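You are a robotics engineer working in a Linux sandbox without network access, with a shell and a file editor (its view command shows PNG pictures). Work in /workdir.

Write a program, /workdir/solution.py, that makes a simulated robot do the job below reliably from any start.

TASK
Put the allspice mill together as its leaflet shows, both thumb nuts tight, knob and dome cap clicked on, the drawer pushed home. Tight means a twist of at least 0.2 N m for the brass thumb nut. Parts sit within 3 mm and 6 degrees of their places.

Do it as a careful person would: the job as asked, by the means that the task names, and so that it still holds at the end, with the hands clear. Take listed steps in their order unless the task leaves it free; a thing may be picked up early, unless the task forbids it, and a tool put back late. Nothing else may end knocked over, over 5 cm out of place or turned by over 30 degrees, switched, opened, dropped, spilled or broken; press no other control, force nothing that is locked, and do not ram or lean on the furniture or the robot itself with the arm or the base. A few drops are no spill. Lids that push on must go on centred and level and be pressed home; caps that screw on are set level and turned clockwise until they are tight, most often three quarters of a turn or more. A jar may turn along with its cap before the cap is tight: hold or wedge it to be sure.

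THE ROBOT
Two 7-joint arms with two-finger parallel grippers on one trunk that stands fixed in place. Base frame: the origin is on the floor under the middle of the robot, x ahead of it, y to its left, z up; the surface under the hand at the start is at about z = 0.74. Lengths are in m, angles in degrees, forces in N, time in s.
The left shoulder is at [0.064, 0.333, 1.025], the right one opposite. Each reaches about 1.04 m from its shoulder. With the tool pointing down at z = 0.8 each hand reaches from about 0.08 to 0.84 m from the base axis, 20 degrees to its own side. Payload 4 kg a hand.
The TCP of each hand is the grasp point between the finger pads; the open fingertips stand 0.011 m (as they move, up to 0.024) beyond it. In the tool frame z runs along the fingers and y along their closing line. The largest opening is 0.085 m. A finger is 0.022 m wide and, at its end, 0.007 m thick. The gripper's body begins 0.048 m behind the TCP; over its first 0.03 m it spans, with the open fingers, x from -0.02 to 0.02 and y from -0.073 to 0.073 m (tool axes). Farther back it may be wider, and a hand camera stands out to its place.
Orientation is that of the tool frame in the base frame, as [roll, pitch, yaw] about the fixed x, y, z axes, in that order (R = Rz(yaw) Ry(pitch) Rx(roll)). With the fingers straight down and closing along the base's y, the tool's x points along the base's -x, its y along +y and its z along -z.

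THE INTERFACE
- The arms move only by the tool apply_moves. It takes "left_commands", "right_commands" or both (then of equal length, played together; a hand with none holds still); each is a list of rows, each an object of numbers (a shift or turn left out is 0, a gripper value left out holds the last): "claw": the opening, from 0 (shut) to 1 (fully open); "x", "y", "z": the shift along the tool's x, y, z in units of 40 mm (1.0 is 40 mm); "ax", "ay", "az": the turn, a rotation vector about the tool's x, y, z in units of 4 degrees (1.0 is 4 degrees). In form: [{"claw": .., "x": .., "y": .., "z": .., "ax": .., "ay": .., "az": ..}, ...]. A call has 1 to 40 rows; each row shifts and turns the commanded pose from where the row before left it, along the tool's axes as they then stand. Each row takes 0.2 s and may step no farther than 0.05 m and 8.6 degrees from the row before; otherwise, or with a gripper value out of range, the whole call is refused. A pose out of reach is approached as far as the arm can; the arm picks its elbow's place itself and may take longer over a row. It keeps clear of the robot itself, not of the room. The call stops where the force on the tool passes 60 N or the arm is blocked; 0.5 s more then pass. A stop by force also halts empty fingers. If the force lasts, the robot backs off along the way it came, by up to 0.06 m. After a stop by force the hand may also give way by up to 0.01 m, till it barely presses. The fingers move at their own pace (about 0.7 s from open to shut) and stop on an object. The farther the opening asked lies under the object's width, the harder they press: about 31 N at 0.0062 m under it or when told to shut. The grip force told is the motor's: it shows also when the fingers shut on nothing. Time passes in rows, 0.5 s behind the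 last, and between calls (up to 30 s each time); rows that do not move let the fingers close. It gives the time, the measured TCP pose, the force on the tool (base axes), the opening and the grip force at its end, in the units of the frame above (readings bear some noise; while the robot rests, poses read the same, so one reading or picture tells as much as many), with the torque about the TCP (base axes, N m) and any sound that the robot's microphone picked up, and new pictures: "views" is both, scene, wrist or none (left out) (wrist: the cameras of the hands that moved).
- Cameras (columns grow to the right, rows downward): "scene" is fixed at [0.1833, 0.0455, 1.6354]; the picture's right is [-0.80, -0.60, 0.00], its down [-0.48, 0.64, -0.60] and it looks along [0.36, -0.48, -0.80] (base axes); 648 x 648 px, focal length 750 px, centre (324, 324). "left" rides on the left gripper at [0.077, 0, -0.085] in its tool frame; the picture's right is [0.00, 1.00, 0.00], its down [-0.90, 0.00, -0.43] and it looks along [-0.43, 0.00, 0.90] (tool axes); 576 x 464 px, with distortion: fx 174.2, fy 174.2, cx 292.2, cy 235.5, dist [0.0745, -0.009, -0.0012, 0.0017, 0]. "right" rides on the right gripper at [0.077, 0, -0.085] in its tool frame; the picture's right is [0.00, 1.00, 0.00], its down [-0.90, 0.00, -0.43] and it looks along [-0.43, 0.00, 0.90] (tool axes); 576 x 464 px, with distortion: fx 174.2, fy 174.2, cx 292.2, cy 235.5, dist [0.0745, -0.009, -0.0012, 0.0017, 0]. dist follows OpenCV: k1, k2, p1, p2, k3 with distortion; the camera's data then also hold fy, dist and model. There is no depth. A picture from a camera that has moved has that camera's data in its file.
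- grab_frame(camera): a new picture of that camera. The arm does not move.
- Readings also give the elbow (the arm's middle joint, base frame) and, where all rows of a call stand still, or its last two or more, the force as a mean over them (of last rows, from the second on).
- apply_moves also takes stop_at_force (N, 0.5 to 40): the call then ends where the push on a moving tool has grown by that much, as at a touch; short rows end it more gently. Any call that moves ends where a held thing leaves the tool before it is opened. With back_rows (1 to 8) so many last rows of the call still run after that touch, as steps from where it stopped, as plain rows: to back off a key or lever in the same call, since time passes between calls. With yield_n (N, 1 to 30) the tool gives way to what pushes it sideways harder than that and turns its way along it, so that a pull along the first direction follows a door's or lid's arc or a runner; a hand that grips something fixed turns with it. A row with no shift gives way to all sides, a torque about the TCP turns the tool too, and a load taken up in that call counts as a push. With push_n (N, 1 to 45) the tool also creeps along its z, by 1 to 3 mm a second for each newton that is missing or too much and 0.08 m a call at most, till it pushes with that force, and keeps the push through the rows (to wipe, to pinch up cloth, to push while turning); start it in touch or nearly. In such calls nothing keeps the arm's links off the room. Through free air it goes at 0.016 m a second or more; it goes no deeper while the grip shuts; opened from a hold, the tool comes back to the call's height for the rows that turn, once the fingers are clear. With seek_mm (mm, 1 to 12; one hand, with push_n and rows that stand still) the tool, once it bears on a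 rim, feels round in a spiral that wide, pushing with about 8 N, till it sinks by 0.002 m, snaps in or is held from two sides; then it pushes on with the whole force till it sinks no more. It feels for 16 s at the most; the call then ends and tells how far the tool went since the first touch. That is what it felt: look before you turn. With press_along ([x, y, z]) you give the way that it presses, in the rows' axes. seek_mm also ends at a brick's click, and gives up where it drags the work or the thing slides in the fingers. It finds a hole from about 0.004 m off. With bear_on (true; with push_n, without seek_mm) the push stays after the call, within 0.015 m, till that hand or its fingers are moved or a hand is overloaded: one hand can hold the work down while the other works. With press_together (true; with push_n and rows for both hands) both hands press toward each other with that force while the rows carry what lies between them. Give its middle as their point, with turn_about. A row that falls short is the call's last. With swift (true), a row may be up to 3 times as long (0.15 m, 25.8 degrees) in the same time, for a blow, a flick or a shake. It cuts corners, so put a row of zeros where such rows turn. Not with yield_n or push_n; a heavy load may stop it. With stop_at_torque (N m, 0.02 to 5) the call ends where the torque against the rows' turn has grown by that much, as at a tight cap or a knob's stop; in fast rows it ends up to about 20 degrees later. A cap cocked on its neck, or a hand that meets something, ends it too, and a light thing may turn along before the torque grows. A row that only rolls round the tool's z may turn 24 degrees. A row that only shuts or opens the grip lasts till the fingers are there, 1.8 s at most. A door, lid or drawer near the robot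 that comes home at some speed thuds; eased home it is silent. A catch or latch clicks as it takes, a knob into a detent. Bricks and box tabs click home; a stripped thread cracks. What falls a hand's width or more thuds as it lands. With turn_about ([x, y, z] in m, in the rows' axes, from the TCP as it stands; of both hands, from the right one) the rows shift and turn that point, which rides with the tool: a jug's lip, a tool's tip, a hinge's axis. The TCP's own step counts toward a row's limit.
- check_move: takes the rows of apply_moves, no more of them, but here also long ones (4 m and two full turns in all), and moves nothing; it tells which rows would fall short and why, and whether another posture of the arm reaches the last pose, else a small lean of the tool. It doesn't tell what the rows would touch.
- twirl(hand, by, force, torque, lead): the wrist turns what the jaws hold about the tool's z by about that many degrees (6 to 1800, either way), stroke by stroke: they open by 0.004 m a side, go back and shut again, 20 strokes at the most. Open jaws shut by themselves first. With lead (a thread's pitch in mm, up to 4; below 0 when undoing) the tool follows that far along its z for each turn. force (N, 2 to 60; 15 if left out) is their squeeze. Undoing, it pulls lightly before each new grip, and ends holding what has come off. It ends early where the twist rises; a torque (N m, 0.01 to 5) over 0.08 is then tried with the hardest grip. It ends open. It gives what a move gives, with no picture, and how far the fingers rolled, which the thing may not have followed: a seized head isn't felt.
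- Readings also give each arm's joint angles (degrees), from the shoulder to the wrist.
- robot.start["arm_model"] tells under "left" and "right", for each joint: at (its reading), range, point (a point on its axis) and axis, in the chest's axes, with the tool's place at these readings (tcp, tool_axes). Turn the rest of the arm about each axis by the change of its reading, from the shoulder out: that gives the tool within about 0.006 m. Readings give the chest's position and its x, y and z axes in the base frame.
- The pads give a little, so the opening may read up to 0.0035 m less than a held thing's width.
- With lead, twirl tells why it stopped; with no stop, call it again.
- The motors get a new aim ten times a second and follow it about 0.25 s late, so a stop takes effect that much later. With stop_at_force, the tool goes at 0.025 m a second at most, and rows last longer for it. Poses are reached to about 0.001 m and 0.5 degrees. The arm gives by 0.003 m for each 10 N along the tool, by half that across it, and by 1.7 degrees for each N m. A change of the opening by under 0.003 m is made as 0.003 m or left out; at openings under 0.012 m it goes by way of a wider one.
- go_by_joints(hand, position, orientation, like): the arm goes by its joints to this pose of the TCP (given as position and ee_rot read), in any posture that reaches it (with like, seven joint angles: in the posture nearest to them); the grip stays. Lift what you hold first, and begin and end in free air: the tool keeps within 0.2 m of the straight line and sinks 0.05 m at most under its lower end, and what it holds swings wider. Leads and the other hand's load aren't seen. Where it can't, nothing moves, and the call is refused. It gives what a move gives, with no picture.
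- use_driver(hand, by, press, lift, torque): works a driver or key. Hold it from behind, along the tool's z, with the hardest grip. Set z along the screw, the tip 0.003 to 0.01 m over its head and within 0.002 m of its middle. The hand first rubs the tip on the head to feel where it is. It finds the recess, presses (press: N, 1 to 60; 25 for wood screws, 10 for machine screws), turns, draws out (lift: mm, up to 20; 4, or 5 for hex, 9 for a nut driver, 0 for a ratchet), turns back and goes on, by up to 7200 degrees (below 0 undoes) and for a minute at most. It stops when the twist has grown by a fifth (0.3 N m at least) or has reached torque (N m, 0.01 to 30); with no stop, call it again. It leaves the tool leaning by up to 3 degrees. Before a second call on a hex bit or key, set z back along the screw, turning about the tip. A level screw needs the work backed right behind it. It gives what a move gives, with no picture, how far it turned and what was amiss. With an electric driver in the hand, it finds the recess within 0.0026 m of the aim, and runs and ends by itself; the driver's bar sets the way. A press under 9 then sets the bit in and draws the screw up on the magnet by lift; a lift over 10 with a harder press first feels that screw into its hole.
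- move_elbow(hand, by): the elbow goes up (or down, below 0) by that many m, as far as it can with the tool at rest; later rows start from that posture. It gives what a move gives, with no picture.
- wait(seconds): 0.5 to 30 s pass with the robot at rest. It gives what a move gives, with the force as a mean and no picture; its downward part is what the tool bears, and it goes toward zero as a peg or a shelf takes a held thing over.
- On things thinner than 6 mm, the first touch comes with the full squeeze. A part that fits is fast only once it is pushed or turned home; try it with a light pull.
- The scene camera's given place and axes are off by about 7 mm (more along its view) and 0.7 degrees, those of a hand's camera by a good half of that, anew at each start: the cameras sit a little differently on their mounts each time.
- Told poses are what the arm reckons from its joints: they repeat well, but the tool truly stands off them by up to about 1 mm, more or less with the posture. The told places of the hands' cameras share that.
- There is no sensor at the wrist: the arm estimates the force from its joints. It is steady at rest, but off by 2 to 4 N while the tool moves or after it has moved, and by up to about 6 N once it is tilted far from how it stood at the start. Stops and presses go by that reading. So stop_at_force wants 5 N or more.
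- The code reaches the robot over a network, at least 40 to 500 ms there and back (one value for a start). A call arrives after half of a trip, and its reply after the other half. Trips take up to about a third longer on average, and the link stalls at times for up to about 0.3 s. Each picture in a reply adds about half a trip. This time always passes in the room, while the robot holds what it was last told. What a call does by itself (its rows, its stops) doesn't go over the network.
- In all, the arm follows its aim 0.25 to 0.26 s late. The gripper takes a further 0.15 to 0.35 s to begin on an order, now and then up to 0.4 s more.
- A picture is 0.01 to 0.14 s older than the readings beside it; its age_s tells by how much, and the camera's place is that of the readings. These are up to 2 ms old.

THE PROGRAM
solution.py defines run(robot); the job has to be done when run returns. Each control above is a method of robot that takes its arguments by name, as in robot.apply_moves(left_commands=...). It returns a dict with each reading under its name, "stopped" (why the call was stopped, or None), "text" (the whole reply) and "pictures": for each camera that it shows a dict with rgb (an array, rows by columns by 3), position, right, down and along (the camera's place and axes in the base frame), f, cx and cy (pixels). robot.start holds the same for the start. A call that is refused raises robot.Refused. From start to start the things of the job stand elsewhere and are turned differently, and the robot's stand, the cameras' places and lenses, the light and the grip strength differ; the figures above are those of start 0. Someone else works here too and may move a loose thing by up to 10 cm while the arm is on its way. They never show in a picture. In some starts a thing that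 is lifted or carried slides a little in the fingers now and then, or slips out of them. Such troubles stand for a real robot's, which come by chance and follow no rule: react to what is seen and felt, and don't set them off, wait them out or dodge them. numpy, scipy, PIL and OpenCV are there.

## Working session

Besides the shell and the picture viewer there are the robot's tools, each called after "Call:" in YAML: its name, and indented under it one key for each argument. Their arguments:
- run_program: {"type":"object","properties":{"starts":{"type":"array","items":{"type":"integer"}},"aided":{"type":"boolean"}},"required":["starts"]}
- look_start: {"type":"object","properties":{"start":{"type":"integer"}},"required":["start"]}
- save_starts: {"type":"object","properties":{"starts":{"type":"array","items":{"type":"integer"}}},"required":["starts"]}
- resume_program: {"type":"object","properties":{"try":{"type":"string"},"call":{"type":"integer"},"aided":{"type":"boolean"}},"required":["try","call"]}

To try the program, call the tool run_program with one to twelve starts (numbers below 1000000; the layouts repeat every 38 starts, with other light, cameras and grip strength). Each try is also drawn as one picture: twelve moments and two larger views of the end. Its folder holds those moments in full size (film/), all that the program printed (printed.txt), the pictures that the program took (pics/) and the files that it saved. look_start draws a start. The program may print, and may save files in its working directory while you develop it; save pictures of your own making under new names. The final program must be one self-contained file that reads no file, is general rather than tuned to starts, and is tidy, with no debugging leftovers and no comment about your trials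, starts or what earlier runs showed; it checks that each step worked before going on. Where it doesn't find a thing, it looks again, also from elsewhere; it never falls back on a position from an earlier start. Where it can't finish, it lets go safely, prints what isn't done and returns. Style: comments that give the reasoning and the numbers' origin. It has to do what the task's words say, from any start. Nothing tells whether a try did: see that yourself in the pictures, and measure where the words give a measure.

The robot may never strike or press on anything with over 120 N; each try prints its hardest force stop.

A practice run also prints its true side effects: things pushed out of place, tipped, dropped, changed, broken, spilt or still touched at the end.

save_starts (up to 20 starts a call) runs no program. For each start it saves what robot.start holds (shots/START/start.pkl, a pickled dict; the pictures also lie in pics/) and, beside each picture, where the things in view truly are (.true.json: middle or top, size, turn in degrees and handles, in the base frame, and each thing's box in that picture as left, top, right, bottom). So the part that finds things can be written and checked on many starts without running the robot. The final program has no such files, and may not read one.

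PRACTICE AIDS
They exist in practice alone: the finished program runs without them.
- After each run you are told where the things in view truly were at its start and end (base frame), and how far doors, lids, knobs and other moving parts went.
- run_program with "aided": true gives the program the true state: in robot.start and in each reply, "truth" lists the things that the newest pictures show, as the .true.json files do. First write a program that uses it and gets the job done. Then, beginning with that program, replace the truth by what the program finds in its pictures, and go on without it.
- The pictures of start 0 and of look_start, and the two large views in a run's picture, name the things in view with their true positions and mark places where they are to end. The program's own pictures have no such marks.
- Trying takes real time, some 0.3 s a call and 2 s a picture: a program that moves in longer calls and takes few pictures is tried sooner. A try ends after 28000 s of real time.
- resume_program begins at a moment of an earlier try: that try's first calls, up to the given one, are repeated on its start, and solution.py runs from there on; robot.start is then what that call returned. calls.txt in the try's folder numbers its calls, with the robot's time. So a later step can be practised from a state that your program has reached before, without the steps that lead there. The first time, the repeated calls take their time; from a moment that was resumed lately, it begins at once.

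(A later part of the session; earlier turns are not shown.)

```bash
cd /workdir; cat src/f_hand.py src/h_grips.py src/i_bench.py
```

```text
# ---------------------------------------------------------------------------
# The arm
# ---------------------------------------------------------------------------

FINGERS_DOWN = pose(turn=(0, 180, 0))


def tool_pose(place, yaw, tilt=0.0):
    """Fingers down. At yaw 0 the camera is on the robot's side; a tilt above 0 lowers the camera."""
    return pose(place) @ flat(yaw=yaw) @ pose(turn=(0, -tilt, 0)) @ FINGERS_DOWN


def tool_angles(T):
    """Yaw and tilt of a tool pose."""
    return np.degrees(np.arctan2(-T[0, 1], T[1, 1])), np.degrees(np.arctan2(-T[2, 0], -T[2, 2]))


def between(A, B, step=45.0, turn_step=8.0):
    """Poses along the straight way from A to B; the default steps are just under a row's limits."""
    shift, turn = B[:3, 3] - A[:3, 3], turn_of(inv(A) @ B)
    n = max(int(np.ceil(max(norm(shift) / step, norm(turn) / turn_step))), 1)
    return [moved(A, shift * k / n) @ pose(turn=turn * k / n) for k in range(1, n + 1)]


def read_pose(reply, side):
    T = pose(np.asarray(reply[side + '_position']) * 1000)
    T[:3, :3] = Rotation.from_euler('xyz', reply[side + '_ee_rot'], degrees=True).as_matrix()
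    return T


def rows_through(start, poses):
    steps = [inv(A) @ B for A, B in zip([start, *poses], poses)]
    return [dict(zip(('x', 'y', 'z', 'ax', 'ay', 'az'), np.r_[s[:3, 3] / 40, turn_of(s) / 4].round(5).tolist())) for s in steps]


class Trouble(Exception):
    """A step didn't work, but may when it is tried again."""


class Astray(Trouble):
    """Things aren't where they were thought to be, so the bench has to be surveyed anew."""


class Hand:
    """The right hand."""

    def __init__(self, robot):
        self.robot = robot
        self.mount, self.biases, self.heard = TOLD_MOUNT, [], ''
        joints = robot.start['arm_model']['right']
        shoulder, elbow, wrist = np.array(joints['point'])[1::2] * 1000
        self.shoulder = np.array(robot.start['chest position']) * 1000 + shoulder @ np.array(robot.start['chest axes'])
        self.length = norm(np.array(joints['tcp']) * 1000 - wrist)
        self.upper_arm, self.forearm = norm(elbow - shoulder), norm(wrist - elbow)
        self.reach = self.upper_arm + self.forearm - 15  # a little short of a straight elbow
        self.note(robot.start)
        self.aim = self.T

    def note(self, reply):
        self.reply = reply
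        self.T = read_pose(reply, 'right')
        yaw, self.tilt = tool_angles(self.T)
        wound = self.middle_yaw(self.T) + reply['right_joint angles'][6]
        self.yaw = wound + wrap(yaw - wound)  # counted along with the last joint, so beyond a full turn
        self.width, self.force = reply['right_width'] * 1000, np.array(reply['right_ft_force'])
        text = reply.get('text', '')
        self.stopped = reply.get('stopped') or ('out of reach' if 'out of reach' in text else None)
        self.heard += ''.join(row for row in text.splitlines() if row.startswith('heard'))

    def send(self, rows, width=None, look=False, **options):
        """Run the rows; tells whether the arm got to the end of them."""
        if width is not None:
            rows[0]['claw'] = float(np.clip(width / OPEN, 0, 1))
        for i in range(0, len(rows), 40):
            if look and i + 40 >= len(rows):
                options['views'] = 'wrist'
            try:
                self.note(self.robot.apply_moves(right_commands=rows[i:i + 40], **options))
            except self.robot.Refused as refusal:
                raise Trouble(f'a move was refused ({refusal})') from refusal
            if self.stopped or 'push_n' in options:
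                self.aim = self.T
            if self.stopped:
                return False
        return True

    def follow(self, poses, width=None, **options):
        """Go through the poses, counted from the measured pose so that errors don't add up.

        Friction leaves the arm up to 1 mm behind its aim. Making up for all of that would overshoot, so half is left."""
        start = moved(self.T, np.clip((self.aim - self.T)[:3, 3], -1, 1) / 2)
        self.aim = poses[-1]
        return self.send(rows_through(start, poses), width, **options)

    def go(self, T, step=45.0, **options):
        return self.follow(between(self.T, T, step), **options)

    def stay(self, rows, **options):
        """Rows that stand still, for the pushing and feeling that the arm does by itself."""
        return self.send([dict(z=0.0) for _ in range(rows)], **options)

    def grip(self, width):
        return self.stay(1, width=width)

    def roll(self, yaw, **options):
        """Turn the upright tool about its own axis to this yaw; such rows may turn by 24 degrees."""
        count = int(abs(yaw - self.yaw) / 23) + 1
        return self.send([dict(az=float(self.yaw - yaw) / count / 4) for _ in range(count)], **options)

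    def view(self):
        """The picture from where the hand stands."""
        pictures = self.reply.get('pictures') or {}
        picture = pictures['right'] if 'right' in pictures else self.robot.grab_frame(camera='right')['pictures']['right']
        view = View(picture, self.width, self.mount)
        # The camera's told place is the steadier reading, but lies a constant way off the arm's own.
        self.biases.append(self.T[:3, 3] - view.tool[:3, 3])
        view.tool = moved(view.tool, np.median(self.biases, axis=0))
        return view

    def middle_yaw(self, T):
        """The yaw at which the last joint is in the middle of its range, with the hand at T."""
        return 180 + np.degrees(np.arctan2(*(T[:3, 3] - self.shoulder)[1::-1]))

    def yaw_at(self, T):
        """The yaw of T, counted so that it lies within the last joint's range."""
        return self.middle_yaw(T) + wrap(tool_angles(T)[0] - self.middle_yaw(T))

    def strain(self, T, rise=0.0):
        """A cost for how near the joints come to their ends at T and on the way up from it; under 1 is comfortable."""
        spare = min(self.spare(T), self.spare(moved(T, rise * UP)))
        twist = abs(self.yaw_at(T) - self.middle_yaw(T))  # the joint ends at 175
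        bend = self.wrist_bend(T)  # this one at 117
        return (max(1 - spare / 25, 0) ** 2 + max(-spare, 0) * 5
                + max((twist - 120) / 38, 0) ** 4 + max((bend - 95) / 15, 0) ** 4)

    def wrist(self, T):
        """The wrist's place from the shoulder, with the tool at T."""
        return T[:3, 3] - self.length * T[:3, 2] - self.shoulder

    def wrist_bend(self, T):
        """The angle between the forearm and the tool, with the elbow up."""
        x, y, z = self.wrist(T)
        far = norm((x, y, z))
        dip = np.arccos(np.clip((far ** 2 + self.forearm ** 2 - self.upper_arm ** 2) / (2 * far * self.forearm), -1, 1))
        slope, bearing = np.arcsin(z / far) - dip, np.arctan2(y, x)
        forearm = np.array([np.cos(slope) * np.cos(bearing), np.cos(slope) * np.sin(bearing), np.sin(slope)])
        return np.degrees(np.arccos(np.clip(forearm @ T[:3, 2], -1, 1)))

    def spare(self, T):
        """How much farther the arm could stretch at this pose, or fold, whichever is less."""
        far = norm(self.wrist(T))
        return min(self.reach - far, far - 270)  # the elbow's stop keeps the wrist about 245 mm from the shoulder

    def within_reach(self, T):
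        """T, drawn level toward the shoulder or away from it as far as the arm needs."""
        wrist = self.wrist(T)
        level = norm(wrist[:2])
        wanted = np.clip(level, *np.sqrt(np.maximum(np.array([270, self.reach]) ** 2 - wrist[2] ** 2, 0)))
        return moved(T, (*wrist[:2] * (wanted / level - 1), 0))

    def way_to(self, goal, pace):
        """Poses from here to the goal, which turn the way that keeps the last joint in its range."""
        start = np.r_[self.T[:3, 3], self.yaw, self.tilt]
        change = np.r_[goal[:3, 3], self.yaw_at(goal), tool_angles(goal)[1]] - start
        count = int(max(norm(change[:2]) / pace, norm(change[3:]) / 7.5)) + 1
        return [tool_pose(x[:3], *x[3:]) for x in np.linspace(start, start + change, count + 1)]

    def through(self, corners, pace=45.0, **options):
        """Go straight from corner to corner. A corner that is given twice makes a pause, so that it isn't cut."""
        corners = [self.T, *map(self.within_reach, corners)]
        return self.follow([T for A, B in zip(corners, corners[1:]) for T in between(A, B, pace + 3, 8.4)], **options)


# ---------------------------------------------------------------------------
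# Choosing how to hold a part
# ---------------------------------------------------------------------------

# width: between the pads; tip: the fingertips' height above the part's foot; floor: the least height of their
# corners, to clear what the part is set into; closing: the tool's yaw on the part (None: any); at: where on it.
Grip = collections.namedtuple('Grip', 'width tip floor closing at tilts',
                              defaults=(1.5, None, (0, 0), (0, -10, 10, -20, 20, -30, 30, -40)))
GRIPS = dict(
    box=Grip(48, 66.5, tilts=(0,)),  # by its collar, which is so low that the fingertips must rest on the top
    burr=Grip(40, 9, 8.5, 0),  # between the lugs, above the collar
    spindle=Grip(8, 70),
    hopper=Grip(56.5, 40),  # so high that the palm stays clear of the spindle's top
    bridge=Grip(24, 1.5, 1.5, 0),
    nut=Grip(26, 3),
    bush=Grip(19, 9.5, 9.5),
    ring=Grip(34, 2),
    crank=Grip(20, 2, 1.5, 0),  # by its hub
    cap=Grip(17.5, 4),
    knob=Grip(25, 9),
    drawer=Grip(51.6, 20, 1.5, 90, (0, -4)),  # by its sides, near its centre of weight
)
OTHER_GRIPS = dict(crank=[Grip(20, 6.5, 6.5, 90)])  # with one finger above its arm
GAP = 6.5  # between each open finger and the part
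HOVER = 55  # above a grip: the open fingers then clear the tallest loose part, and the camera sees it from near
WRIST = (Block((40, 100), around(20), (-115, -76)),  # the camera, the housing above it, a plug and the wrist itself
         Block((30, 80), around(46), (-175, -125)), Block((-53, 0), around(20), (-135, -85)),
         Lathe(*[(45, z) for z in range(-340, -69, 30)]))


class Part:
    def __init__(self, name, T):
        self.name, self.shape, self.grip = name, SHAPES[name], GRIPS[name]
        self.T = self.home = T  # where it is, and where it can be put back
        self.lost = False
        self.width = self.grip.width  # the opening at which it was last gripped
        self.misses = []  # tool poses in which it couldn't be gripped
        self.turned, self.clicked = 0.0, False  # how far the fingers have screwed it on; whether it has snapped on
        self.rims = np.vstack([s.edges(np.array([1e4, 0, 1e4]), 4.0)[:, :3] for s in self.shape.solids] + [self.shape.points])

    @property
    def points(self):
        return apply(self.T, self.rims)

    @property
    def rest(self):
        """Which of its resting poses it is in; 0 is upright."""
        ups = [pose(turn=turn)[2, :3] for turn in RESTS[self.name]]
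        up = (norm(self.T[2, :2]), 0, self.T[2, 2]) if self.name in ROUND else self.T[2, :3]
        return int(np.argmax(np.dot(ups, up)))

    def miss_cost(self, tool):
        return 3 * sum(apart(tool, miss) < 15 and norm(turn_of(inv(miss) @ tool)) < 25 for miss in self.misses)


def grip_pose(grip, yaw, tilt):
    """The tool's pose in the frame of a part that it holds."""
    # A tilted finger touches the part near its lower corner, which must stay above the floor.
    touch = (5 * np.sign(tilt), 0, fingertip(grip.width))
    height = max(grip.tip, grip.floor + 6 * abs(np.sin(np.radians(tilt))))
    return tool_pose((*grip.at, height), yaw, tilt) @ pose(np.negative(touch))


@functools.cache
def hand_points(width):
    return np.vstack([s.corners() for s in (*gripper_blocks(width), *WRIST)]
                     + [s.edges(None, 25)[:, :3] for s in (gripper_blocks(width)[0], *WRIST[:3])])


def crowding(T, width, points, lifts=(0, 20, 45, 80)):
    """A cost for how near the hand comes to these points when it is lowered to T; under 1 is comfortable."""
    points = points[norm(points[:, :2] - T[:2, 3] + 150 * T[:2, 2]) < 130 + 200 * norm(T[:2, 2])]
    if not len(points):
        return 0.0
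    local = apply(inv(T), np.vstack([points - lift * UP for lift in lifts]))
    gaps = np.array([solid.distance(local).min() for solid in (*gripper_blocks(width), *WRIST)])
    return float(np.sum(np.clip(1 - gaps / 12, 0, None) ** 2 / 4 + np.clip(-gaps, 0, None)))


# Where a fallen part is pinched: on the middle of its widest band; the spindle on its shaft, the crank on its hub.
PINCHES = dict(burr=(0, 0, 12), spindle=(0, 0, 68), hopper=(0, 0, 23), nut=(0, 0, 9), bush=(0, 0, 13.5), ring=(0, 0, 7),
               cap=(0, 0, 7), knob=(0, 0, 17), crank=(0, 0, 6.8), drawer=(0, 10, 19.5))
STEEPEST = -55, 35  # tilts at which the plug behind the gripper and the camera still clear the table


def fallen_grips(part):
    """Ways to grip a fallen part: the opening, the tool's yaw, and the tilt that turns the part a quarter toward upright.

    The pads close level and square to the side that is to come up."""
    upright, quarter = (pose(turn=turn)[2, :3] for turn in RESTS[part.name][:2])
    side = upright if part.rest == 1 else quarter
    width = dict(crank=13.6, drawer=39)[part.name] if part.rest > 2 else GRIPS[part.name].width
    for spin in range(0, 360, 30) if part.name in ROUND and part.rest == 2 else [0]:
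        x, y, z = (part.T @ flat(yaw=spin))[:3, :3] @ side
        heading, lean = np.degrees(np.arctan2(y, x)), np.degrees(np.arccos(z))
        yield width, heading, lean
        yield width, heading + 180, -lean


def pinch_pose(part, width, yaw, tilt, then):
    """The tool's pose on a fallen part: as deep as the fingertips' corners allow, at this tilt and at the one to come."""
    middle = tool_pose(apply(part.T, PINCHES[part.name]), yaw, tilt)
    offsets = grid((8, 2), (4, 1)) + (0, 5)  # of the fingertip from the pinch: along the tool's x and z
    corners = []
    for angle in (tilt, then):
        lowest = apply(tool_pose((0, 0, 0), yaw, angle) @ inv(middle), part.points)[:, 2].min()
        sin, cos = np.sin(np.radians(angle)), np.cos(np.radians(angle))
        corners.append(-lowest - offsets @ (sin, cos) - 9.5 * abs(sin))  # half a finger's width, less its rounding
    cost = 5 * np.maximum(0.5 - corners[0], 0) + np.maximum(-corners[1], 0) / 2 + np.abs(offsets[:, 0]) / 10 - offsets[:, 1] / 4
    x, z = offsets[cost.argmin()]
    return middle @ pose((x, 0, z - fingertip(width)))


# ---------------------------------------------------------------------------
# What stands where, and moving about above it
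# ---------------------------------------------------------------------------

LOOKOUT = 250  # above the table: the camera sees half of the bench, and the fingers clear the mill and the signs


class Bench:
    def __init__(self, hand):
        self.hand = hand
        self.table, self.stand, self.clutter = TABLE, None, np.zeros((0, 3))
        self.box, self.placed, self.loose = None, [], []
        self.held, self.hold = None, None  # the part in the hand, and its pose in the tool's frame
        self.surveys, self.first_views, self.laid_out = 0, None, None

    @property
    def parts(self):
        return [p for p in (self.box, *self.placed, *self.loose) if p and not p.lost]

    def obstacles(self, *without):
        return np.vstack([self.clutter] + [p.points for p in self.parts if p not in without])

    def headroom(self, poses):
        """How high the hand, with what it holds, is above whatever lies within 20 mm of it, at each of the poses."""
        def squares(points):
            return tuple(np.clip(np.int32((points[:, :2] + (500, 1400)) / 5), 0, 399).T)

        points, tops = self.obstacles(self.held), np.full((400, 400), self.table + 10)  # stereo misses lower things
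        np.maximum.at(tops, squares(points), points[:, 2])
        tops = ndimage.maximum_filter(tops, 9)
        own = np.vstack([hand_points(0), hand_points(OPEN)] if self.held is None else
                        [hand_points(self.held.width), apply(self.hold, self.held.rims)])
        return np.array([np.min(points[:, 2] - tops[squares(points)]) for points in (apply(T, own) for T in poses)])

    def travel(self, goal, width=None, look=True):
        """Go up, across above all that is in the way, and down to the goal. A part is carried low and at half pace."""
        hand = self.hand
        pace, margin = (25, 15) if self.held else (45, 30)
        if apart(hand.T, goal) < 12 and abs(hand.yaw_at(goal) - hand.yaw) < 10:
            corners = [goal]
        else:
            way = hand.way_to(goal, pace)
            heights = np.array([T[2, 3] for T in way])
            if self.held:
                heights[1:-1] = heights.min()
            for _ in range(3):  # a pose that is raised may have to come nearer, and so pass over other things
                way = [hand.within_reach(moved(T, (z - T[2, 3]) * UP)) for T, z in zip(way, heights)]
                needed = np.maximum(heights, ndimage.maximum_filter1d(heights + margin - self.headroom(way), 3))
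                heights = np.minimum(np.maximum.accumulate(needed), np.maximum.accumulate(needed[::-1])[::-1])
            way = [moved(T, (z - T[2, 3]) * UP) for T, z in zip(way, heights)]
            corners = [way[0], *way, way[-1], goal]
        arrived = hand.through(corners, pace, width=width, look=look)
        self.check_hold()
        if not arrived:
            raise Trouble(f'the arm stopped on its way ({hand.stopped})')

    def check_hold(self):
        """The pads give by up to 3.5 mm; a narrower opening means that the part is gone."""
        if self.held and (self.hand.width < self.held.width - 5 or 'left the tool' in str(self.hand.stopped)):
            part, self.held = self.held, None
            part.T, part.lost = self.hand.T @ self.hold, True
            raise Trouble(f'the {part.name} slipped out of the fingers')

    def look_from(self, T):
        """A picture from about this pose: from higher or nearer, if things or the arm's reach ask for it."""
        for _ in range(3):
            T = self.hand.within_reach(moved(T, max(15 - self.headroom([T])[0], 0) * UP))
        self.travel(T, None if self.held else OPEN)
        return self.hand.view()

    def look_round(self, place, back):
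        """Three pictures from a place, with the camera to three sides of it."""
        middle = self.hand.middle_yaw(pose(place))
        turns = (-100, 0, 100) if self.hand.yaw < middle else (100, 0, -100)
        return [self.look_from(tool_pose(place, middle + turn) @ flat(back)) for turn in turns]

    def sweep(self, yaw=90):
        """Pictures of the whole bench, about 90 mm apart: along a near line, and back along an arc at full reach."""
        height, stops = TABLE + LOOKOUT, []
        for y in np.linspace(-90, -720, 8):
            stops.append(tool_pose((420, y, height), yaw))
        for bearing in np.linspace(-30, 26, 8):
            stops.append(tool_pose(apply(flat(*self.hand.shoulder[:2], height, bearing), (655, 0, 0)), yaw + bearing))
        return [self.look_from(T) for T in stops]

    def survey(self):
        """Find the box, the loose parts and whatever else stands about.

        Every other time the camera is on the hand's other side, so that it sees what was hidden before."""
        views = self.sweep(270 if self.surveys % 2 else 90)
        self.surveys += 1
        self.first_views = self.first_views or list(views)
        if not self.box:
            self.use_mount(mount_of(finger_sight(views)[1]), views)
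        self.clutter = relief(views, self.table)
        if self.placed:
            self.find_mill(views)
        else:
            self.find_box(views)
        plan, self.loose = Plan(views), [part for part in self.loose if not part.lost]
        found = [(merit, name, T) for name in LOOKS if self.lacks(name) for merit, T in sightings(plan, name, self.table)]
        known = len(self.loose)
        for _, name, T in sorted(found, key=lambda f: -f[0]):  # where two parts claim a thing, the surer one gets it
            if self.lacks(name) and self.is_free(T):
                self.loose.append(Part(name, lug_turn(views, T) if name == 'burr' else T))
        self.clutter = relief(views, self.table, [p.points for p in self.parts])
        self.find_stand()
        if self.laid_out is None:
            self.laid_out = cv2.convexHull(np.float32([p.T[:2, 3] for p in self.parts]))
        else:  # from afar, a part that has fallen on its head looks upright
            for part in self.loose[known:]:
                part.lost = not self.examine(part, part.T)

    def find_stand(self):
        """Stereo misses much of the stand, so the two parts on it have to tell where it is."""
        bridge, spindle = (next((p for p in self.loose if p.name == name), None) for name in ('bridge', 'spindle'))
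        if self.stand is None and bridge and spindle:
            self.stand = max(bridge.T, bridge.T @ flat(yaw=180), key=lambda T: (inv(T) @ spindle.T)[1, 3])
        if self.stand is not None:
            board = np.insert(grid((78, 6), (50, 5)) + STAND.middle[:2], 2, STAND.spans[2][1], axis=1)
            self.clutter = np.vstack([self.clutter, apply(self.stand, board)])

    def lacks(self, name):
        return sum(p.name == name for p in self.parts) < 1 + (name == 'nut')

    def find_box(self, views):
        """Find the bare box, and measure the camera's mount on it. Adds three near pictures to the views."""
        boxes = sightings(Plan(views), 'box', self.table)
        if not boxes:
            raise Trouble("the mill's box wasn't found")
        B = boxes[0][1]
        close = self.look_round(apply(B, (0, 0, 185)), 10)
        B = fit_upright(best_outlines(close, SHAPES['box'], B), B, 5, 2)[0]
        B = max(B, B @ flat(yaw=180), key=lambda T: opening_mark(views + close, T))
        mount, B = calibrate(views + close, close + [o.view for o in best_outlines(views, SHAPES['box'], B)], B)
        views += close
        self.use_mount(mount, views)
        self.table, self.box = B[2, 3], Part('box', B)

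    def find_mill(self, views):
        """Find the box with the parts on it: where it was, unless it matches clearly better elsewhere."""
        def fitted(B, bonus=0.0):
            on_it = [(p.shape, B @ inv(self.box.T) @ p.T) for p in self.placed]
            B, merit = fit_upright(best_outlines(views, SHAPES['box'], B, on_it), B, 5, 4)
            return merit + bonus, B

        others = [max(T, T @ flat(yaw=180), key=lambda B: opening_mark(views, B))
                  for _, T in Plan(views).candidates(SHAPES['box'], self.table, LOOKS['box'].levels, 180, 3)]
        self.shift_mill(max(fitted(self.box.T, 0.1), *map(fitted, others), key=lambda m: m[0])[1])

    def shift_mill(self, B):
        change = B @ inv(self.box.T)
        for part in (self.box, *self.placed):
            part.T = change @ part.T

    def use_mount(self, mount, views):
        self.hand.mount = mount
        for view in (*views, *self.first_views):
            view.mount = mount

    def is_free(self, T, *without):
        """Whether no known part takes up this place."""
        return all(p.shape.distance(apply(inv(p.T), T[:3, 3] + 3 * UP)) > 3 and apart(p.T, T) > 12
                   for p in self.parts if p not in without)

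    def spot(self, part, view):
        """Measure a part's place in a near picture; tells whether it is still there."""
        merit, T = recognise([view], part.name, part.T, 9)
        if merit < LOOKS[part.name].least:
            return False
        T = recognise([view], part.name, T, 1)[1]
        part.T = part.home = lug_turn([view], T) if part.name == 'burr' else T
        return True

    def floors(self, place, reach):
        """The heights on which something may lie that is within reach of a place: the table, the stand, the box."""
        floors = [self.table]
        for T, (x, y, z) in ((self.stand, STAND.spans), (self.box.T, SHAPES['box'].solids[2].spans)):
            if T is not None and Block(x, y, (-1e3, 1e3)).distance(apply(inv(T), (*place, 0))) < reach:
                floors.append(T[2, 3] + z[1])
        return floors

    def examine(self, part, T):
        """Look from three sides at a part that lies at about T, and find how it lies. Tells whether it is there."""
        place = apply(T, part.shape.middle)
        views = self.look_round(place + 90 * UP, 20)
        reach = 40 if part.name in LONG else 0
        merit, T = locate(views, part.name, place[:2], self.floors(place[:2], reach), 8)
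        if merit < 0.3 or not self.is_free(T @ pose(part.shape.middle), part):
            return False
        if lean_of(T) < 4:
            T = flat(*T[:3, 3], yaw_of(T))
            T = lug_turn(views, T) if part.name == 'burr' else T
        part.T = part.home = T
        return True

    def search(self, part):
        """Find a part that has fallen or been moved: among the things that weren't there at the first sweep."""
        if part is self.box:
            raise Astray("the box isn't where it was")
        known = [(p.shape, p.T) for p in self.parts]
        views = [new_edges(view, first, self.table, known) for view, first in zip(self.sweep(), self.first_views)]
        size = max(part.shape.radius, part.shape.height / 2) * (0.6 if part.name in LONG else 1)
        found = [locate(views, part.name, place, self.floors(place, size + 20), 0.4 * size + 8)
                 for place in new_things(views, self.table + 12, size)]
        for merit, T in sorted(found, key=lambda f: -f[0])[:3]:
            if merit > 0.1 and self.examine(part, T):
                part.lost = False
                return
        raise Astray(f"the {part.name} isn't to be found")

    def open_places(self, part, keep_off=np.zeros((0, 3))):
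        """Places among the laid-out parts, well within reach, where a part can be set down: the openest and nearest first."""
        points = np.vstack([self.obstacles(part), keep_off])[:, :2]
        places = [p for p in part.T[:2, 3] + grid((600, 25), (600, 25))
                  if cv2.pointPolygonTest(self.laid_out, p.tolist(), True) > -40
                  and self.hand.spare(tool_pose((*p, self.table + 100), 0)) > 40]
        return sorted(places, key=lambda p: norm(p - part.T[:2, 3]) / 20 - min(norm(points - p).min(), part.shape.radius + 60))
```

```bash
cd /workdir; cat src/j_handling.py src/z_run.py tmp/dbg.py
```

```text
# ---------------------------------------------------------------------------
# Handling parts
# ---------------------------------------------------------------------------

class Handling(Bench):
    def choose_grip(self, part, goals, cost_at_goal):
        """The tool's pose on the part that suits best, both where the part lies and at one of the goals."""
        best, known = (np.inf, None), {}
        points = np.vstack([self.obstacles(part), part.points[part.rims[:, 2] > part.grip.tip + 40]])
        for extra, grip in enumerate((part.grip, *OTHER_GRIPS.get(part.name, ()))):
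            yaws = range(0, 360, 15) if grip.closing is None else (grip.closing, grip.closing + 180)
            for tilt, yaw in itertools.product(grip.tilts, yaws):
                if (cost := extra + abs(tilt) / 10) > best[0]:
                    break
                G = grip_pose(grip, yaw, tilt)
                cost += self.pick_cost(part, part.T @ G, grip.width, points)
                keys = [(tilt, round(yaw_of(inv(goals[0]) @ goal) + yaw) % 360) for goal in goals]
                known.update({key: cost_at_goal(goal @ G) for key, goal in zip(keys, goals) if key not in known})
                best = min(best, (cost + min(known[key] for key in keys), G), key=lambda b: b[0])
        return best[1]

    def pick_cost(self, part, tool, width, points):
        return self.hand.strain(tool, HOVER) + crowding(tool, width + 2 * GAP, points) + part.miss_cost(tool)

    def take(self, part, goals, cost_at_goal):
        """Look at the part from just above, until it is where it was thought to be; then grip it."""
        for _ in range(8):
            if part.lost:
                self.search(part)
            if part.rest and part.name == 'spindle':  # it can't stand on the table, so it stays in the tilted hand
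                return self.take_fallen(part, [goals[0][:3, 3]], cost_at_goal)
            if part.rest:
                self.lay_down(self.take_fallen(part, *self.open_floor(part)))
                continue
            G, thought = self.choose_grip(part, goals, cost_at_goal), part.T
            self.travel(moved(part.T @ G, HOVER * UP), part.grip.width + 2 * GAP)
            part.lost = not self.spot(part, self.hand.view())
            if not part.lost and apart(thought, part.T) < 5 and abs(yaw_of(inv(thought) @ part.T)) < 10:
                return self.grasp(part, G, part.grip.width)
        raise Trouble(f"the {part.name} couldn't be made out")

    def grasp(self, part, G, width):
        """From above the part, go down to the pose G on it, where it is so wide, and grip it."""
        hand, goal = self.hand, part.T @ G
        if self.lower(moved(goal, 15 * UP)):
            self.lower(goal)
        if norm((hand.T - goal)[:3, 3]) < 2.5:
            hand.grip(width - 10)  # 6 mm under the width gives the full squeeze
            if -4.5 < hand.width - width < (9 if part.rest else 2):  # a fallen burr may be caught by its lugs
                # The pads centre the part and square it up; along them it stays as it stood.
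                off = inv(hand.T) @ goal
                keeps_turn = part.name in ROUND and not part.rest
                self.held, part.width = part, width
                self.hold = self.first_hold = pose(off[:3, 3] * (1, 0, 1), turn_of(off) * (0, 1, keeps_turn)) @ inv(G)
                return
        part.misses.append(goal)
        self.let_go(width)
        part.lost = part.rest > 0 and not self.examine(part, part.T)
        raise Trouble(f"the {part.name} wasn't gripped")

    def plan_turn(self, part, places, cost_at_goal, turning=True):
        """The best way to grip a fallen part and set it down at one of the places, turned a quarter toward upright.

        Gives the cost, the opening and the tool's two poses."""
        hand, points, plans = self.hand, np.vstack([self.obstacles(part), part.points]), []
        in_place = turning and part.name == 'spindle'  # high above the table, where the hand may lie flat

        def tilt_cost(tool, width):
            body = hand_points(width)[hand_points(width)[:, 2] < -20]
            return (tool_angles(tool)[1] / 55) ** 4 + max(self.table + 10 - apply(tool, body)[:, 2].min(), 0) / 2

        for (width, yaw, turn), tilt in itertools.product(fallen_grips(part), range(STEEPEST[0], STEEPEST[1] + 1, 5)):
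            wanted = tilt + turn * turning
            then = np.clip(wanted, *((-85, 50) if in_place else STEEPEST))
            if abs(then - wanted) <= (0 if in_place else 12):  # from so small a lean a part settles by itself
                tool = pinch_pose(part, width, yaw, tilt, then)
                cost = abs(then - wanted) / 12 + tilt_cost(tool, width) + self.pick_cost(part, tool, width, points)
                plans.append((cost, width, tool, then))
        best = np.inf, None, None, None
        for cost, width, tool, then in sorted(plans, key=lambda plan: plan[0])[:8]:
            hold = inv(tool) @ part.T
            for (rank, place), twist in itertools.product(enumerate(places), range(-90, 91, 30) if turning else [0]):
                if cost + rank / 10 < best[0]:
                    goal = tool_pose((0, 0, 0), hand.middle_yaw(pose(place)) + twist, then)
                    foot = (goal @ hold)[:3, 3] if in_place else (
                        *apply(goal @ hold, part.shape.middle)[:2], apply(goal @ hold, part.rims)[:, 2].min())
                    goal = moved(goal, np.subtract(place, foot))
                    total = cost + rank / 10 + abs(twist) / 200 + tilt_cost(goal, width) / (1 + 3 * in_place) + cost_at_goal(goal)
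                    best = min(best, (total, width, tool, goal), key=lambda b: b[0])
        return best

    def take_fallen(self, part, places, cost_at_goal):
        """Grip a fallen part so that it can be turned, and give the tool's pose for that.

        Where the part lies awkwardly, it is laid in the open first."""
        cost, *plan = self.plan_turn(part, places, cost_at_goal)
        if cost > 5:
            easier, *detour = self.plan_turn(part, *self.open_floor(part), turning=False)
            if easier < cost - 2:
                self.lay_down(self.grip_fallen(part, *detour))
                if not part.rest:
                    raise Trouble(f'the {part.name} has tipped while it was moved')
                cost, *plan = self.plan_turn(part, places, cost_at_goal)
        if cost == np.inf:
            raise Trouble(f"the {part.name} can't be set upright")
        return self.grip_fallen(part, *plan)

    def open_floor(self, part):
        """A few open places on the table, well apart, and the cost of a tool pose there."""
        places, points = [], self.obstacles(part)
        for place in self.open_places(part):
            if len(places) < 6 and all(norm(place - other[:2]) > 60 for other in places):
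                places.append(np.r_[place, self.table])
        return places, lambda tool: self.hand.strain(tool, HOVER) + crowding(tool, part.grip.width + 2 * GAP, points)

    def grip_fallen(self, part, width, tool, goal):
        self.travel(moved(tool, HOVER * UP), width + 2 * GAP, look=False)
        self.grasp(part, inv(part.T) @ tool, width)
        return goal

    def lay_down(self, tool):
        """Lower the held part with the tool at about this pose until it touches, let it settle, and see how it lies."""
        part = self.held
        self.travel(moved(tool, 25 * UP), look=False)
        self.lower(moved(tool, -3 * UP))
        part.T = self.hand.T @ self.hold
        self.let_go(part.width)
        if not self.examine(part, part.T):
            part.lost = True
            raise Trouble(f'the {part.name} rolled away')

    def lower(self, goal, force=6, way=-UP):
        """Line up with the goal, then go to it gently along `way`. Tells whether nothing was met.

        The estimated force drifts, so a stop only counts if the hand gets no farther on a second try."""
        hand = self.hand
        for attempt in range(4):
            left = (goal - hand.T)[:3, 3] @ way
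            start = moved(goal, -max(left - 1, 0) * way) if attempt == 0 else hand.T
            poses = between(hand.T, start, 4) + between(start, moved(start, ((goal - start)[:3, 3] @ way) * way), 4)
            arrived = hand.follow(poses, stop_at_force=force)
            self.check_hold()
            if arrived:
                return True
            if hand.stopped == 'out of reach':
                raise Trouble("the arm doesn't reach")
            if not 1.5 < (goal - hand.T)[:3, 3] @ way < left - 1.5:
                break
        return False

    def sink(self, seat, rims, slack, seek=3, way=-UP):
        """Bring the held part to within `slack` of the seat, feeling for the hole wherever it bears on a rim."""
        hand, goal = self.hand, seat @ inv(self.hold)

        def left():
            return (goal - hand.T)[:3, 3] @ way

        hand.go(moved(goal, -min(rims[0] + 12, left()) * way))
        # Halts just before each rim show how far the arm has strayed, which the next leg takes out.
        for before_seat in (*np.add(rims, 3), -1.5):
            if before_seat < left() - 1 and not self.lower(moved(goal, -before_seat * way), way=way):
                break
        for _ in range(3):
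            if (before := left()) <= slack or not seek:
                break
            hand.stay(3, push_n=9, seek_mm=seek, press_along=(way @ hand.T[:3, :3]).tolist())
            self.check_hold()
            if left() > before - 1:
                break
        return left() <= slack

    def rise(self, by, **options):
        top = moved(self.hand.T, by * UP)
        return self.hand.through(between(self.hand.T, top, 30), **options)

    def let_go(self, width, rise=HOVER):
        self.held = None
        self.hand.grip(width + 2 * GAP)
        self.rise(rise, look=True)

    def fit_hold(self, views):
        """The held part's pose as it was gripped, its best pose if it slid, and how much better that one matches.

        Between flat pads it can only slide along them and turn about the line of the squeeze."""
        part, pads = self.held, flat(z=fingertip(self.held.width) - 5)
        fingers = [(Shape(*gripper_blocks(part.width)), flat())]

        def outlines(T):
            return [Outline(view.but(tool=flat(), field=view.field), part.shape, T, fingers, held=True) for view in views]

        kept, match = fit(outlines(self.first_hold), self.first_hold, (0.5, 0.2, 0.15, 0.2, 0.5, 0), frame=pads)
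        lower = moved(self.first_hold, -4 * self.hand.T[2, :3])  # it slides down rather than up
        slid = fit(outlines(lower), lower, (1, 0.2, 5, 0.2, 5, 0), (3, 0, 7, 0, 12, 0), pads)[0]
        slid, other = fit(outlines(slid), slid, (1, 0.2, 3, 0.2, 3, 0), frame=pads)
        return kept, slid, other - match

    def measure_hold(self, view):
        """See how the part sits in the hand. What lies behind it can mimic a slide, so a slide has to show twice."""
        hand = self.hand
        kept, slid, gain = self.fit_hold([view])
        if gain > 0.05:
            here = hand.T
            self.travel(moved(here, (-30, 0, 25)))
            kept, slid, gain = self.fit_hold([view, hand.view()])
            self.travel(here, look=False)
        self.hold = slid if gain > 0.07 else kept

    def put_back(self):
        """Set the held part down where it was taken from."""
        part = self.held
        if part.rest:
            return self.lay_down(part.home @ inv(self.hold))
        turns = range(0, 360, 30) if part.name in ROUND else [0]
        home = min((part.home @ flat(yaw=yaw) for yaw in turns), key=lambda T: self.hand.strain(T @ inv(self.hold)))
        self.travel(moved(home @ inv(self.hold), HOVER * UP))
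        self.measure_hold(self.hand.view())
        self.sink(home, (7,), 3, seek=3 * (part.name == 'spindle'))  # its pin has to find the stand's hole
        part.T = home
        self.let_go(part.width)


def run(robot):
    job = Job(robot)
    try:
        job.prepare()
        job.assemble()
        print('The mill is put together.')
    except Trouble as trouble:
        left = ', '.join(step.name for step in STEPS[len(job.placed):]) or 'none'
        print(f'The mill is not finished: {trouble}. Parts that are not set in: {left}.')
    try:
        job.withdraw()
    except Trouble as trouble:
        print(f"The hand couldn't be taken away: {trouble}.")


# ---- debugging aids, not part of the final program
import pickle, traceback, time as _time
np.set_printoptions(precision=2, suppress=True, linewidth=200)
_N={'walnut mill box':'box','ring burr':'burr','burr spindle':'spindle','copper hopper':'hopper','iron bridge':'bridge','brass bush':'bush','red grind ring':'ring','steel crank':'crank','catch drawer':'drawer','brass thumb nut':'nut','black dome cap':'cap','walnut crank knob':'knob'}
_LOG=open('log.txt','w'); _SHOTS=[]; _J=[None]; _TRUTH={}; _LIMIT=[1150]
class TimeUp(Exception): pass
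def P(*a):
    h=_J[0].hand
    print(f"{h.reply['clock']:.0f}", *a, file=_LOG, flush=True)
def V6(T): return np.r_[T[:3,3],turn_of(T)]
class Spy:
    def __init__(s,r): s.r=r; s.start=r.start; s.Refused=r.Refused; s.n=0
    def __getattr__(s,k):
        f=getattr(s.r,k)
        def g(**kw):
            rep=f(**kw); s.n+=1
            nuts=[t for t in rep.get('truth') or [] if t['name']=='brass thumb nut']
            _TRUTH.update({t['name']:t for t in rep.get('truth') or [] if t['name']!='brass thumb nut'})
            if len(nuts)==2: _TRUTH['nut0'],_TRUTH['nut1']=nuts
            if len(nuts)==1: _TRUTH[min(('nut0','nut1'),key=lambda q:norm(np.subtract(_TRUTH[q]['centre'],nuts[0]['centre'])) if q in _TRUTH else 0.02)]=nuts[0]
            if (rep.get('clock') or 0)>_LIMIT[0]: raise TimeUp()
            o={a:b for a,b in kw.items() if 'commands' not in a and a!='press_along'}
            rows=kw.get('right_commands') or []
            t=rep.get('text','')
            extra=' | '.join(l for l in t.split('\n') if not l.startswith(('left_','right_','clock','chest','truth')) and l.strip() and 'pics/' not in l and 'joints allow' not in l)[:400].replace('the force on the tool changed by as much as was asked; the commanded pose now lies on the rows\' line, as far along as the tool got','FORCE').replace(' (right hand)','')
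            print(f"    #{s.n} {rep.get('clock')} {k} n={len(rows)} {'claw=%.0f'%(rows[0]['claw']*85) if rows and 'claw' in rows[0] else ''} {o} ->", np.array(rep.get('right_position',[0]))*1000, rep.get('right_ee_rot'), 'F',rep.get('right_mean force',rep.get('right_ft_force')),'T',rep.get('right_wrist_torque'),'w',rep.get('right_width'),rep.get('right_grasp_force'),'J',np.round(rep.get('right_joint angles',[0])).astype(int),extra, file=_LOG, flush=True)
            if k=='twirl': print(rep['clock'],'twirl',rep.get('fingers rolled'),rep.get('strokes'),rep.get('stopped'),rep['right_position'][2],file=_LOG)
            if 'heard' in t: print(rep['clock'],[l for l in t.split('\n') if 'heard' in l],file=_LOG)
            return rep
        return g
def shot(tag,view,items):
    uvs=[]
    for shape,T,hid,held in items:
        o=Outline(view,shape,T,hid,held)
        if len(o.points): uvs.append(o.draw(T)[0])
    if not uvs: return
    size=300; a=uvs[0]; lo=a.min(0)-14; hi=a.max(0)+14; c=(lo+hi)/2; S=size/(hi-lo).max()
    M=np.array([[S,0,size/2-c[0]*S],[0,S,size/2-c[1]*S]])
    im=cv2.warpAffine(view.rgb[...,::-1].copy(),M,(size,size),flags=cv2.INTER_CUBIC); im=(255*(im/255.)**0.7).astype(np.uint8)
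    for uv,col in zip(uvs,((0,255,0),(255,0,255),(255,255,0))):
        for p in uv@M[:,:2].T+M[:,2]:
            if abs(p).max()<5000: cv2.circle(im,(int(round(p[0]*4)),int(round(p[1]*4))),3,col,-1,cv2.LINE_AA,2)
    cv2.putText(im,tag,(3,14),0,0.45,(255,255,255),1,cv2.LINE_AA)
    cv2.imwrite(f'z{len(_SHOTS):03d}_{tag.split()[0]}_{tag.split()[1]}.jpg',im,[1,92]); _SHOTS.append(tag)
def pack(view): return {k:(cv2.imencode('.png',v)[1] if k=='rgb' else v) for k,v in view.__dict__.items() if k not in('field','free')}
def unpack(d):
    v=View.__new__(View); v.__dict__.update(d); v.rgb=cv2.imdecode(v.rgb,1); return v
def keep(tag,j,view,**more):
    d=dict(tag=tag,clock=j.hand.reply['clock'],view=[pack(v) for v in view] if isinstance(view,list) else pack(view),parts=[(p.name,p.T,p in j.placed,p is j.held) for p in j.parts],hold=j.hold,truth=list(_TRUTH.values()),table=j.table,stand=j.stand,**more)
    pickle.dump(d,open('views.pkl','ab'))
def wrapm(cls,name):
    def deco(f):
        orig=getattr(cls,name); setattr(cls,name,lambda s,*a,**k:f(orig,s,*a,**k))
    return deco
def true_of(j,part):
    c=[t for t in _TRUTH.values() if _N.get(t['name'])==part.name]
    if not c: return ''
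    t=min(c,key=lambda t:norm(np.array(t['centre'][:2])*1000-part.T[:2,3]))
    return f"truth {np.array(t['centre'])*1000} foot {t['foot_top_z'][0]*1000:.0f} yaw {t['yaw']} tilt {t['tilt']}"
def true_hold(j):
    part=j.held; c=[t for t in j.hand.reply.get('truth') or [] if _N.get(t['name'])==part.name]
    if not c: return ''
    T=j.hand.T@j.first_hold; mid=apply(T,(35.5*(part.name=='crank'),0,dict(spindle=58.8,crank=9.4,drawer=20).get(part.name,part.shape.height/2)))
    t=min(c,key=lambda t:norm(np.array(t['centre'])*1000-mid)); d=(np.array(t['centre'])*1000-mid)@j.hand.T[:3,:3]
    return f"TRUE {d.round(1)} tilt {t['tilt']} (thought {lean_of(T):.0f})"+(' SLID' if norm(d)>2.2 or abs(t['tilt']-lean_of(T))>2 else '')
@wrapm(Bench,'survey')
def _(o,j):
    o(j); P('mount',V6(inv(TOLD_MOUNT)@j.hand.mount),'table %.1f'%j.table,'bias',np.median(j.hand.biases,axis=0),'cpu %.0f'%_time.process_time())
    P(len(j.parts),' '.join(f'{p.name} {p.T[0,3]:.0f},{p.T[1,3]:.0f},{yaw_of(p.T):.0f};' for p in j.parts))
    if j.surveys==1: dump(j,'bench.pkl'); pickle.dump([pack(v) for v in j.first_views],open('first.pkl','wb'))
def dump(j,fn): pickle.dump(dict(parts=[(p.name,p.T) for p in j.parts],clutter=j.clutter,table=j.table,mount=j.hand.mount,start={k:v for k,v in j.hand.robot.start.items() if k!='pictures'}),open(fn,'wb'))
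def state(j):
    d={k:v for k,v in j.__dict__.items() if k not in('hand','first_views')}; ps=lambda p:p and {k:v for k,v in vars(p).items() if k not in('shape','grip','rims')}
    d.update(box=ps(j.box),placed=[ps(p) for p in j.placed],loose=[ps(p) for p in j.loose],held=None,n=j.hand.robot.n,mount=j.hand.mount,biases=j.hand.biases[-9:])
    pickle.dump(d,open(f'state{j.hand.robot.n}.pkl','wb')); P('STATE at call',j.hand.robot.n,'placed',len(j.placed))
@wrapm(Job,'do_step')
def _(o,j,*a):
    state(j); return o(j,*a)
@wrapm(Bench,'spot')
def _(o,j,part,view):
    keep('spot',j,view,name=part.name); T=part.T; r=o(j,part,view)
    m=recognise([view],part.name,part.T,1)[0]
    P('spot',part.name,r,'merit %.2f'%m,'moved',(part.T-T)[:2,3],'%.1f'%yaw_of(inv(T)@part.T),'tool yaw %.0f tilt %.0f'%(j.hand.yaw,j.hand.tilt),'' if r else true_of(j,part))
    shot(f'spot {part.name} {m:.2f}',view,[(part.shape,part.T,(),False)]); return r
@wrapm(Handling,'fit_hold')
def _(o,j,views):
    view=views[-1]; keep('hold',j,view,name=j.held.name,first=j.first_hold); k,s,g=o(j,views); pads=flat(z=fingertip(j.hand.width)-5)
    f=lambda H:V6(inv(pads)@H@inv(j.first_hold)@pads)[[0,2,4]].round(1)
    P('hold',j.held.name,len(views),'kept',f(k),'slid',f(s),'gain %.2f'%g,'w %.1f'%j.hand.width,'yaw %.0f tilt %.0f'%(j.hand.yaw,j.hand.tilt),true_hold(j))
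    hid=[(Shape(*gripper_blocks(j.held.width)),view.tool)]
    shot(f'hold {j.held.name} {g:.2f}',view,[(j.held.shape,view.tool@H,hid,True) for H in ((k,s) if g>0.03 else (k,))]); return k,s,g
@wrapm(Job,'measure_box')
def _(o,j,view):
    B=j.box.T; m=o(j,view); P('box q %.2f'%m,(j.box.T-B)[:2,3],'%.2f'%yaw_of(inv(B)@j.box.T)); return m
@wrapm(Job,'measure_part')
def _(o,j,part,views):
    keep('check',j,list(views),name=part.name); m=o(j,part,views); P('part',part.name,len(views),'q %.2f'%m,V6(inv(j.box.T)@part.T).round(1),true_of(j,part),'box yaw %.1f'%yaw_of(j.box.T))
    view=views[-1]; hid=[(p.shape,p.T) for p in (j.box,*j.placed) if p is not part]+([(j.held.shape,view.tool@j.hold)] if j.held else [])
    shot(f'part {part.name} {m:.2f}',view,[(part.shape,part.T,hid,False)]); return m
@wrapm(Handling,'sink')
def _(o,j,seat,*a,**k):
    n=j.hand.robot.n; r=o(j,seat,*a,**k); P('sink',j.held.name,r,'calls',j.hand.robot.n-n,'off (box frame)',((j.hand.T@j.hold-seat)[:3,3]@j.box.T[:3,:3]).round(1),'F',j.hand.force); return r
def lie(part,T): return f"mid {apply(T,part.shape.middle).round(1)} lean {lean_of(T):.0f} axis {np.degrees(np.arctan2(T[1,2],T[0,2])):.0f} yaw {yaw_of(T):.0f}"
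_VIEWS=[]
@wrapm(Bench,'look_round')
def _(o,j,*a):
    _VIEWS[:]=o(j,*a); return list(_VIEWS)
@wrapm(Bench,'sweep')
def _(o,j,*a):
    v=o(j,*a)
    if j.surveys: keep('sweep',j,list(v),lost=[p.name for p in j.loose if p.lost])
    return v
_locate=locate
def locate(views,name,place,floors,reach):
    t=_time.process_time(); m,T=_locate(views,name,place,floors,reach); _LAST[:]=m,T
    P('  locate',name,len(views),np.round(place),np.round(floors),'merit %.2f'%m,lie(Part(name,T),T),'cpu %.1f'%(_time.process_time()-t)); return m,T
_LAST=[]
@wrapm(Bench,'examine')
def _(o,j,part,T):
    r=o(j,part,T); keep('examine',j,list(_VIEWS),name=part.name,guess=T); P('examine',part.name,r,'rest',part.rest,true_of(j,Part(part.name,_LAST[1])))
    for v in _VIEWS[::2]: shot(f'exam {part.name} {_LAST[0]:.2f}',v,[(part.shape,_LAST[1],(),False)])
    return r
@wrapm(Bench,'search')
def _(o,j,part):
    try: o(j,part)
    finally: P('searched',part.name,not part.lost,true_of(j,part))
@wrapm(Handling,'plan_turn')
def _(o,j,part,*a,**k):
    t=_time.process_time(); r=o(j,part,*a,**k)
    P('plan',part.name,k,'cost %.1f'%r[0],*([] if r[1] is None else ['pick',r[2][:3,3].round(),np.round(tool_angles(r[2])),'put',r[3][:3,3].round(),np.round(tool_angles(r[3]))]),'cpu %.1f'%(_time.process_time()-t)); return r
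@wrapm(Job,'square_spindle')
def _(o,j,*a):
    P('square before',true_of(j,j.fitted('spindle')),'box yaw %.1f'%yaw_of(j.box.T))
    try: o(j,*a)
    finally: j.hand.robot.grab_frame(camera='right'); P('square after',true_of(j,j.fitted('spindle')))
@wrapm(Job,'screw_down')
def _(o,j,*a):
    j.hand.robot.grab_frame(camera='right'); P('nut before',true_of(j,j.placed[-1]))
    try: o(j,*a)
    finally: P('nut after',true_of(j,j.placed[-1]),'turned %.0f'%j.placed[-1].turned)
@wrapm(Job,'box_way')
def _(o,j,hd):
    t=_time.process_time(); w,c=o(j,hd); P('box way',hd,w and ((w[-1]-j.box.T)[:2,3],yaw_of(inv(j.box.T)@w[-1])),[p.name for p in c],'cpu %.1f'%(_time.process_time()-t)); return w,c
_ti=Trouble.__init__
def _t(s,m): P('TROUBLE',m); _ti(s,m)
Trouble.__init__=_t
def resumed(robot,folder,n):
    """A Job in the state that an earlier try had at call n."""
    b=pickle.load(open(f'/workdir/runs/{folder}/bench.pkl','rb')); spy=Spy(robot); spy.start={**b['start'],**robot.start}; spy.n=n
    j=_J[0]=Job(spy); d=pickle.load(open(f'/workdir/runs/{folder}/state{n}.pkl','rb'))
    def mk(t): p=Part(t['name'],t['T']); vars(p).update(t); return p
    j.hand.mount,j.hand.biases=d.pop('mount'),d.pop('biases'); d.pop('mill_rims'); d.pop('n'); j.__dict__.update(d)
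    j.box=mk(j.box); j.placed=[mk(t) for t in j.placed]; j.loose=[mk(t) for t in j.loose]; pickle.dump(b,open('bench.pkl','wb'))
    first=pickle.load(open(f'/workdir/runs/{folder}/first.pkl','rb')); pickle.dump(first,open('first.pkl','wb')); j.first_views=[unpack(v) for v in first]
    return j
def guarded(f):
    try: f()
    except Exception: traceback.print_exc(file=_LOG); print(traceback.format_exc()[-200:])
def full(j):
    j.prepare(); j.assemble(); P('DONE'); print('DONE',j.hand.reply['clock']); j.withdraw()
def drop(j,part,step,rng):
    """Carry the part toward its seat and open the fingers somewhere on the way."""
    send=Hand.send
    def dropping(h,rows,width=None,**k):
        Hand.send=send; T=h.T; ok=[]
        for i,r in enumerate(rows):
            T=T@pose([r[a]*40 for a in 'xyz'],[r['a'+a]*4 for a in 'xyz'])
            if i and apart(T,j.box.T)>135: ok.append(i)
        i=int(rng.choice(ok)) if ok else 1
        rows=rows[:i+3]; rows[max(i-2,0)]['claw']=min((part.width+14)/85,1); send(h,rows); P('DROP',part.name,'from',(h.T@j.hold)[:3,3]); h.grip(0); return False
    Hand.send=dropping
    try: j.aim(step)
    except Trouble: pass
def drops(j,names,rng):
    j.attempt(j.survey)
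    for name in names:
        number=[s.name for s in STEPS].index(name); step=STEPS[number]; t0=j.hand.reply['clock']
        try:
            if name=='spindle' and not j.placed: j.attempt(j.do_step,0)
            part=next(p for p in j.loose if p.name==name); points=j.obstacles(part)
            def get(): j.take(part,j.seats(step),lambda tool:j.seat_cost(step,tool,points))
            def tries(f):
                for k in range(4):
                    try:
                        if j.held: j.put_back()
                        return f()
                    except Trouble as e:
                        if k==3 or isinstance(e,Astray): raise
            tries(get); drop(j,part,step,rng)
            if name=='spindle': tries(lambda:j.place(step))
            else: tries(get); j.put_back()
            P('RECOVERED',name,'%.0f s'%(j.hand.reply['clock']-t0)); print('ok',name,end='; ')
        except Trouble as e: P('FAILED',name,e); print('FAILED',name,end='; '); j.held=None; j.hand.grip(OPEN)
        except TimeUp: raise
        except Exception: traceback.print_exc(file=_LOG); print('BUG',name,end='; '); j.held=None; j.hand.grip(OPEN)
def start_of(robot):
    import os,re,glob
    m=re.search(r'start(\d+)',os.getcwd())
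    if m: return int(m[1])
    for f in glob.glob('/workdir/shots/*/key.txt'):
        if open(f).read()==str(robot.start['right_position']): return int(f.split('/')[-2])
DROPS={1:'nut cap knob ring bush hopper',2:'spindle nut crank cap drawer',3:'burr bush ring knob nut',4:'spindle hopper bridge knob bush',5:'crank drawer nut burr cap',6:'ring bridge hopper crank spindle'}
def run(robot):
    j=_J[0]=Job(Spy(robot)); s=start_of(robot); P('start',s)
    guarded(lambda:drops(j,DROPS[s].split(),np.random.default_rng(s)) if s in DROPS else full(j))
    P('end cpu %.0f'%_time.process_time()); _LOG.close()
```

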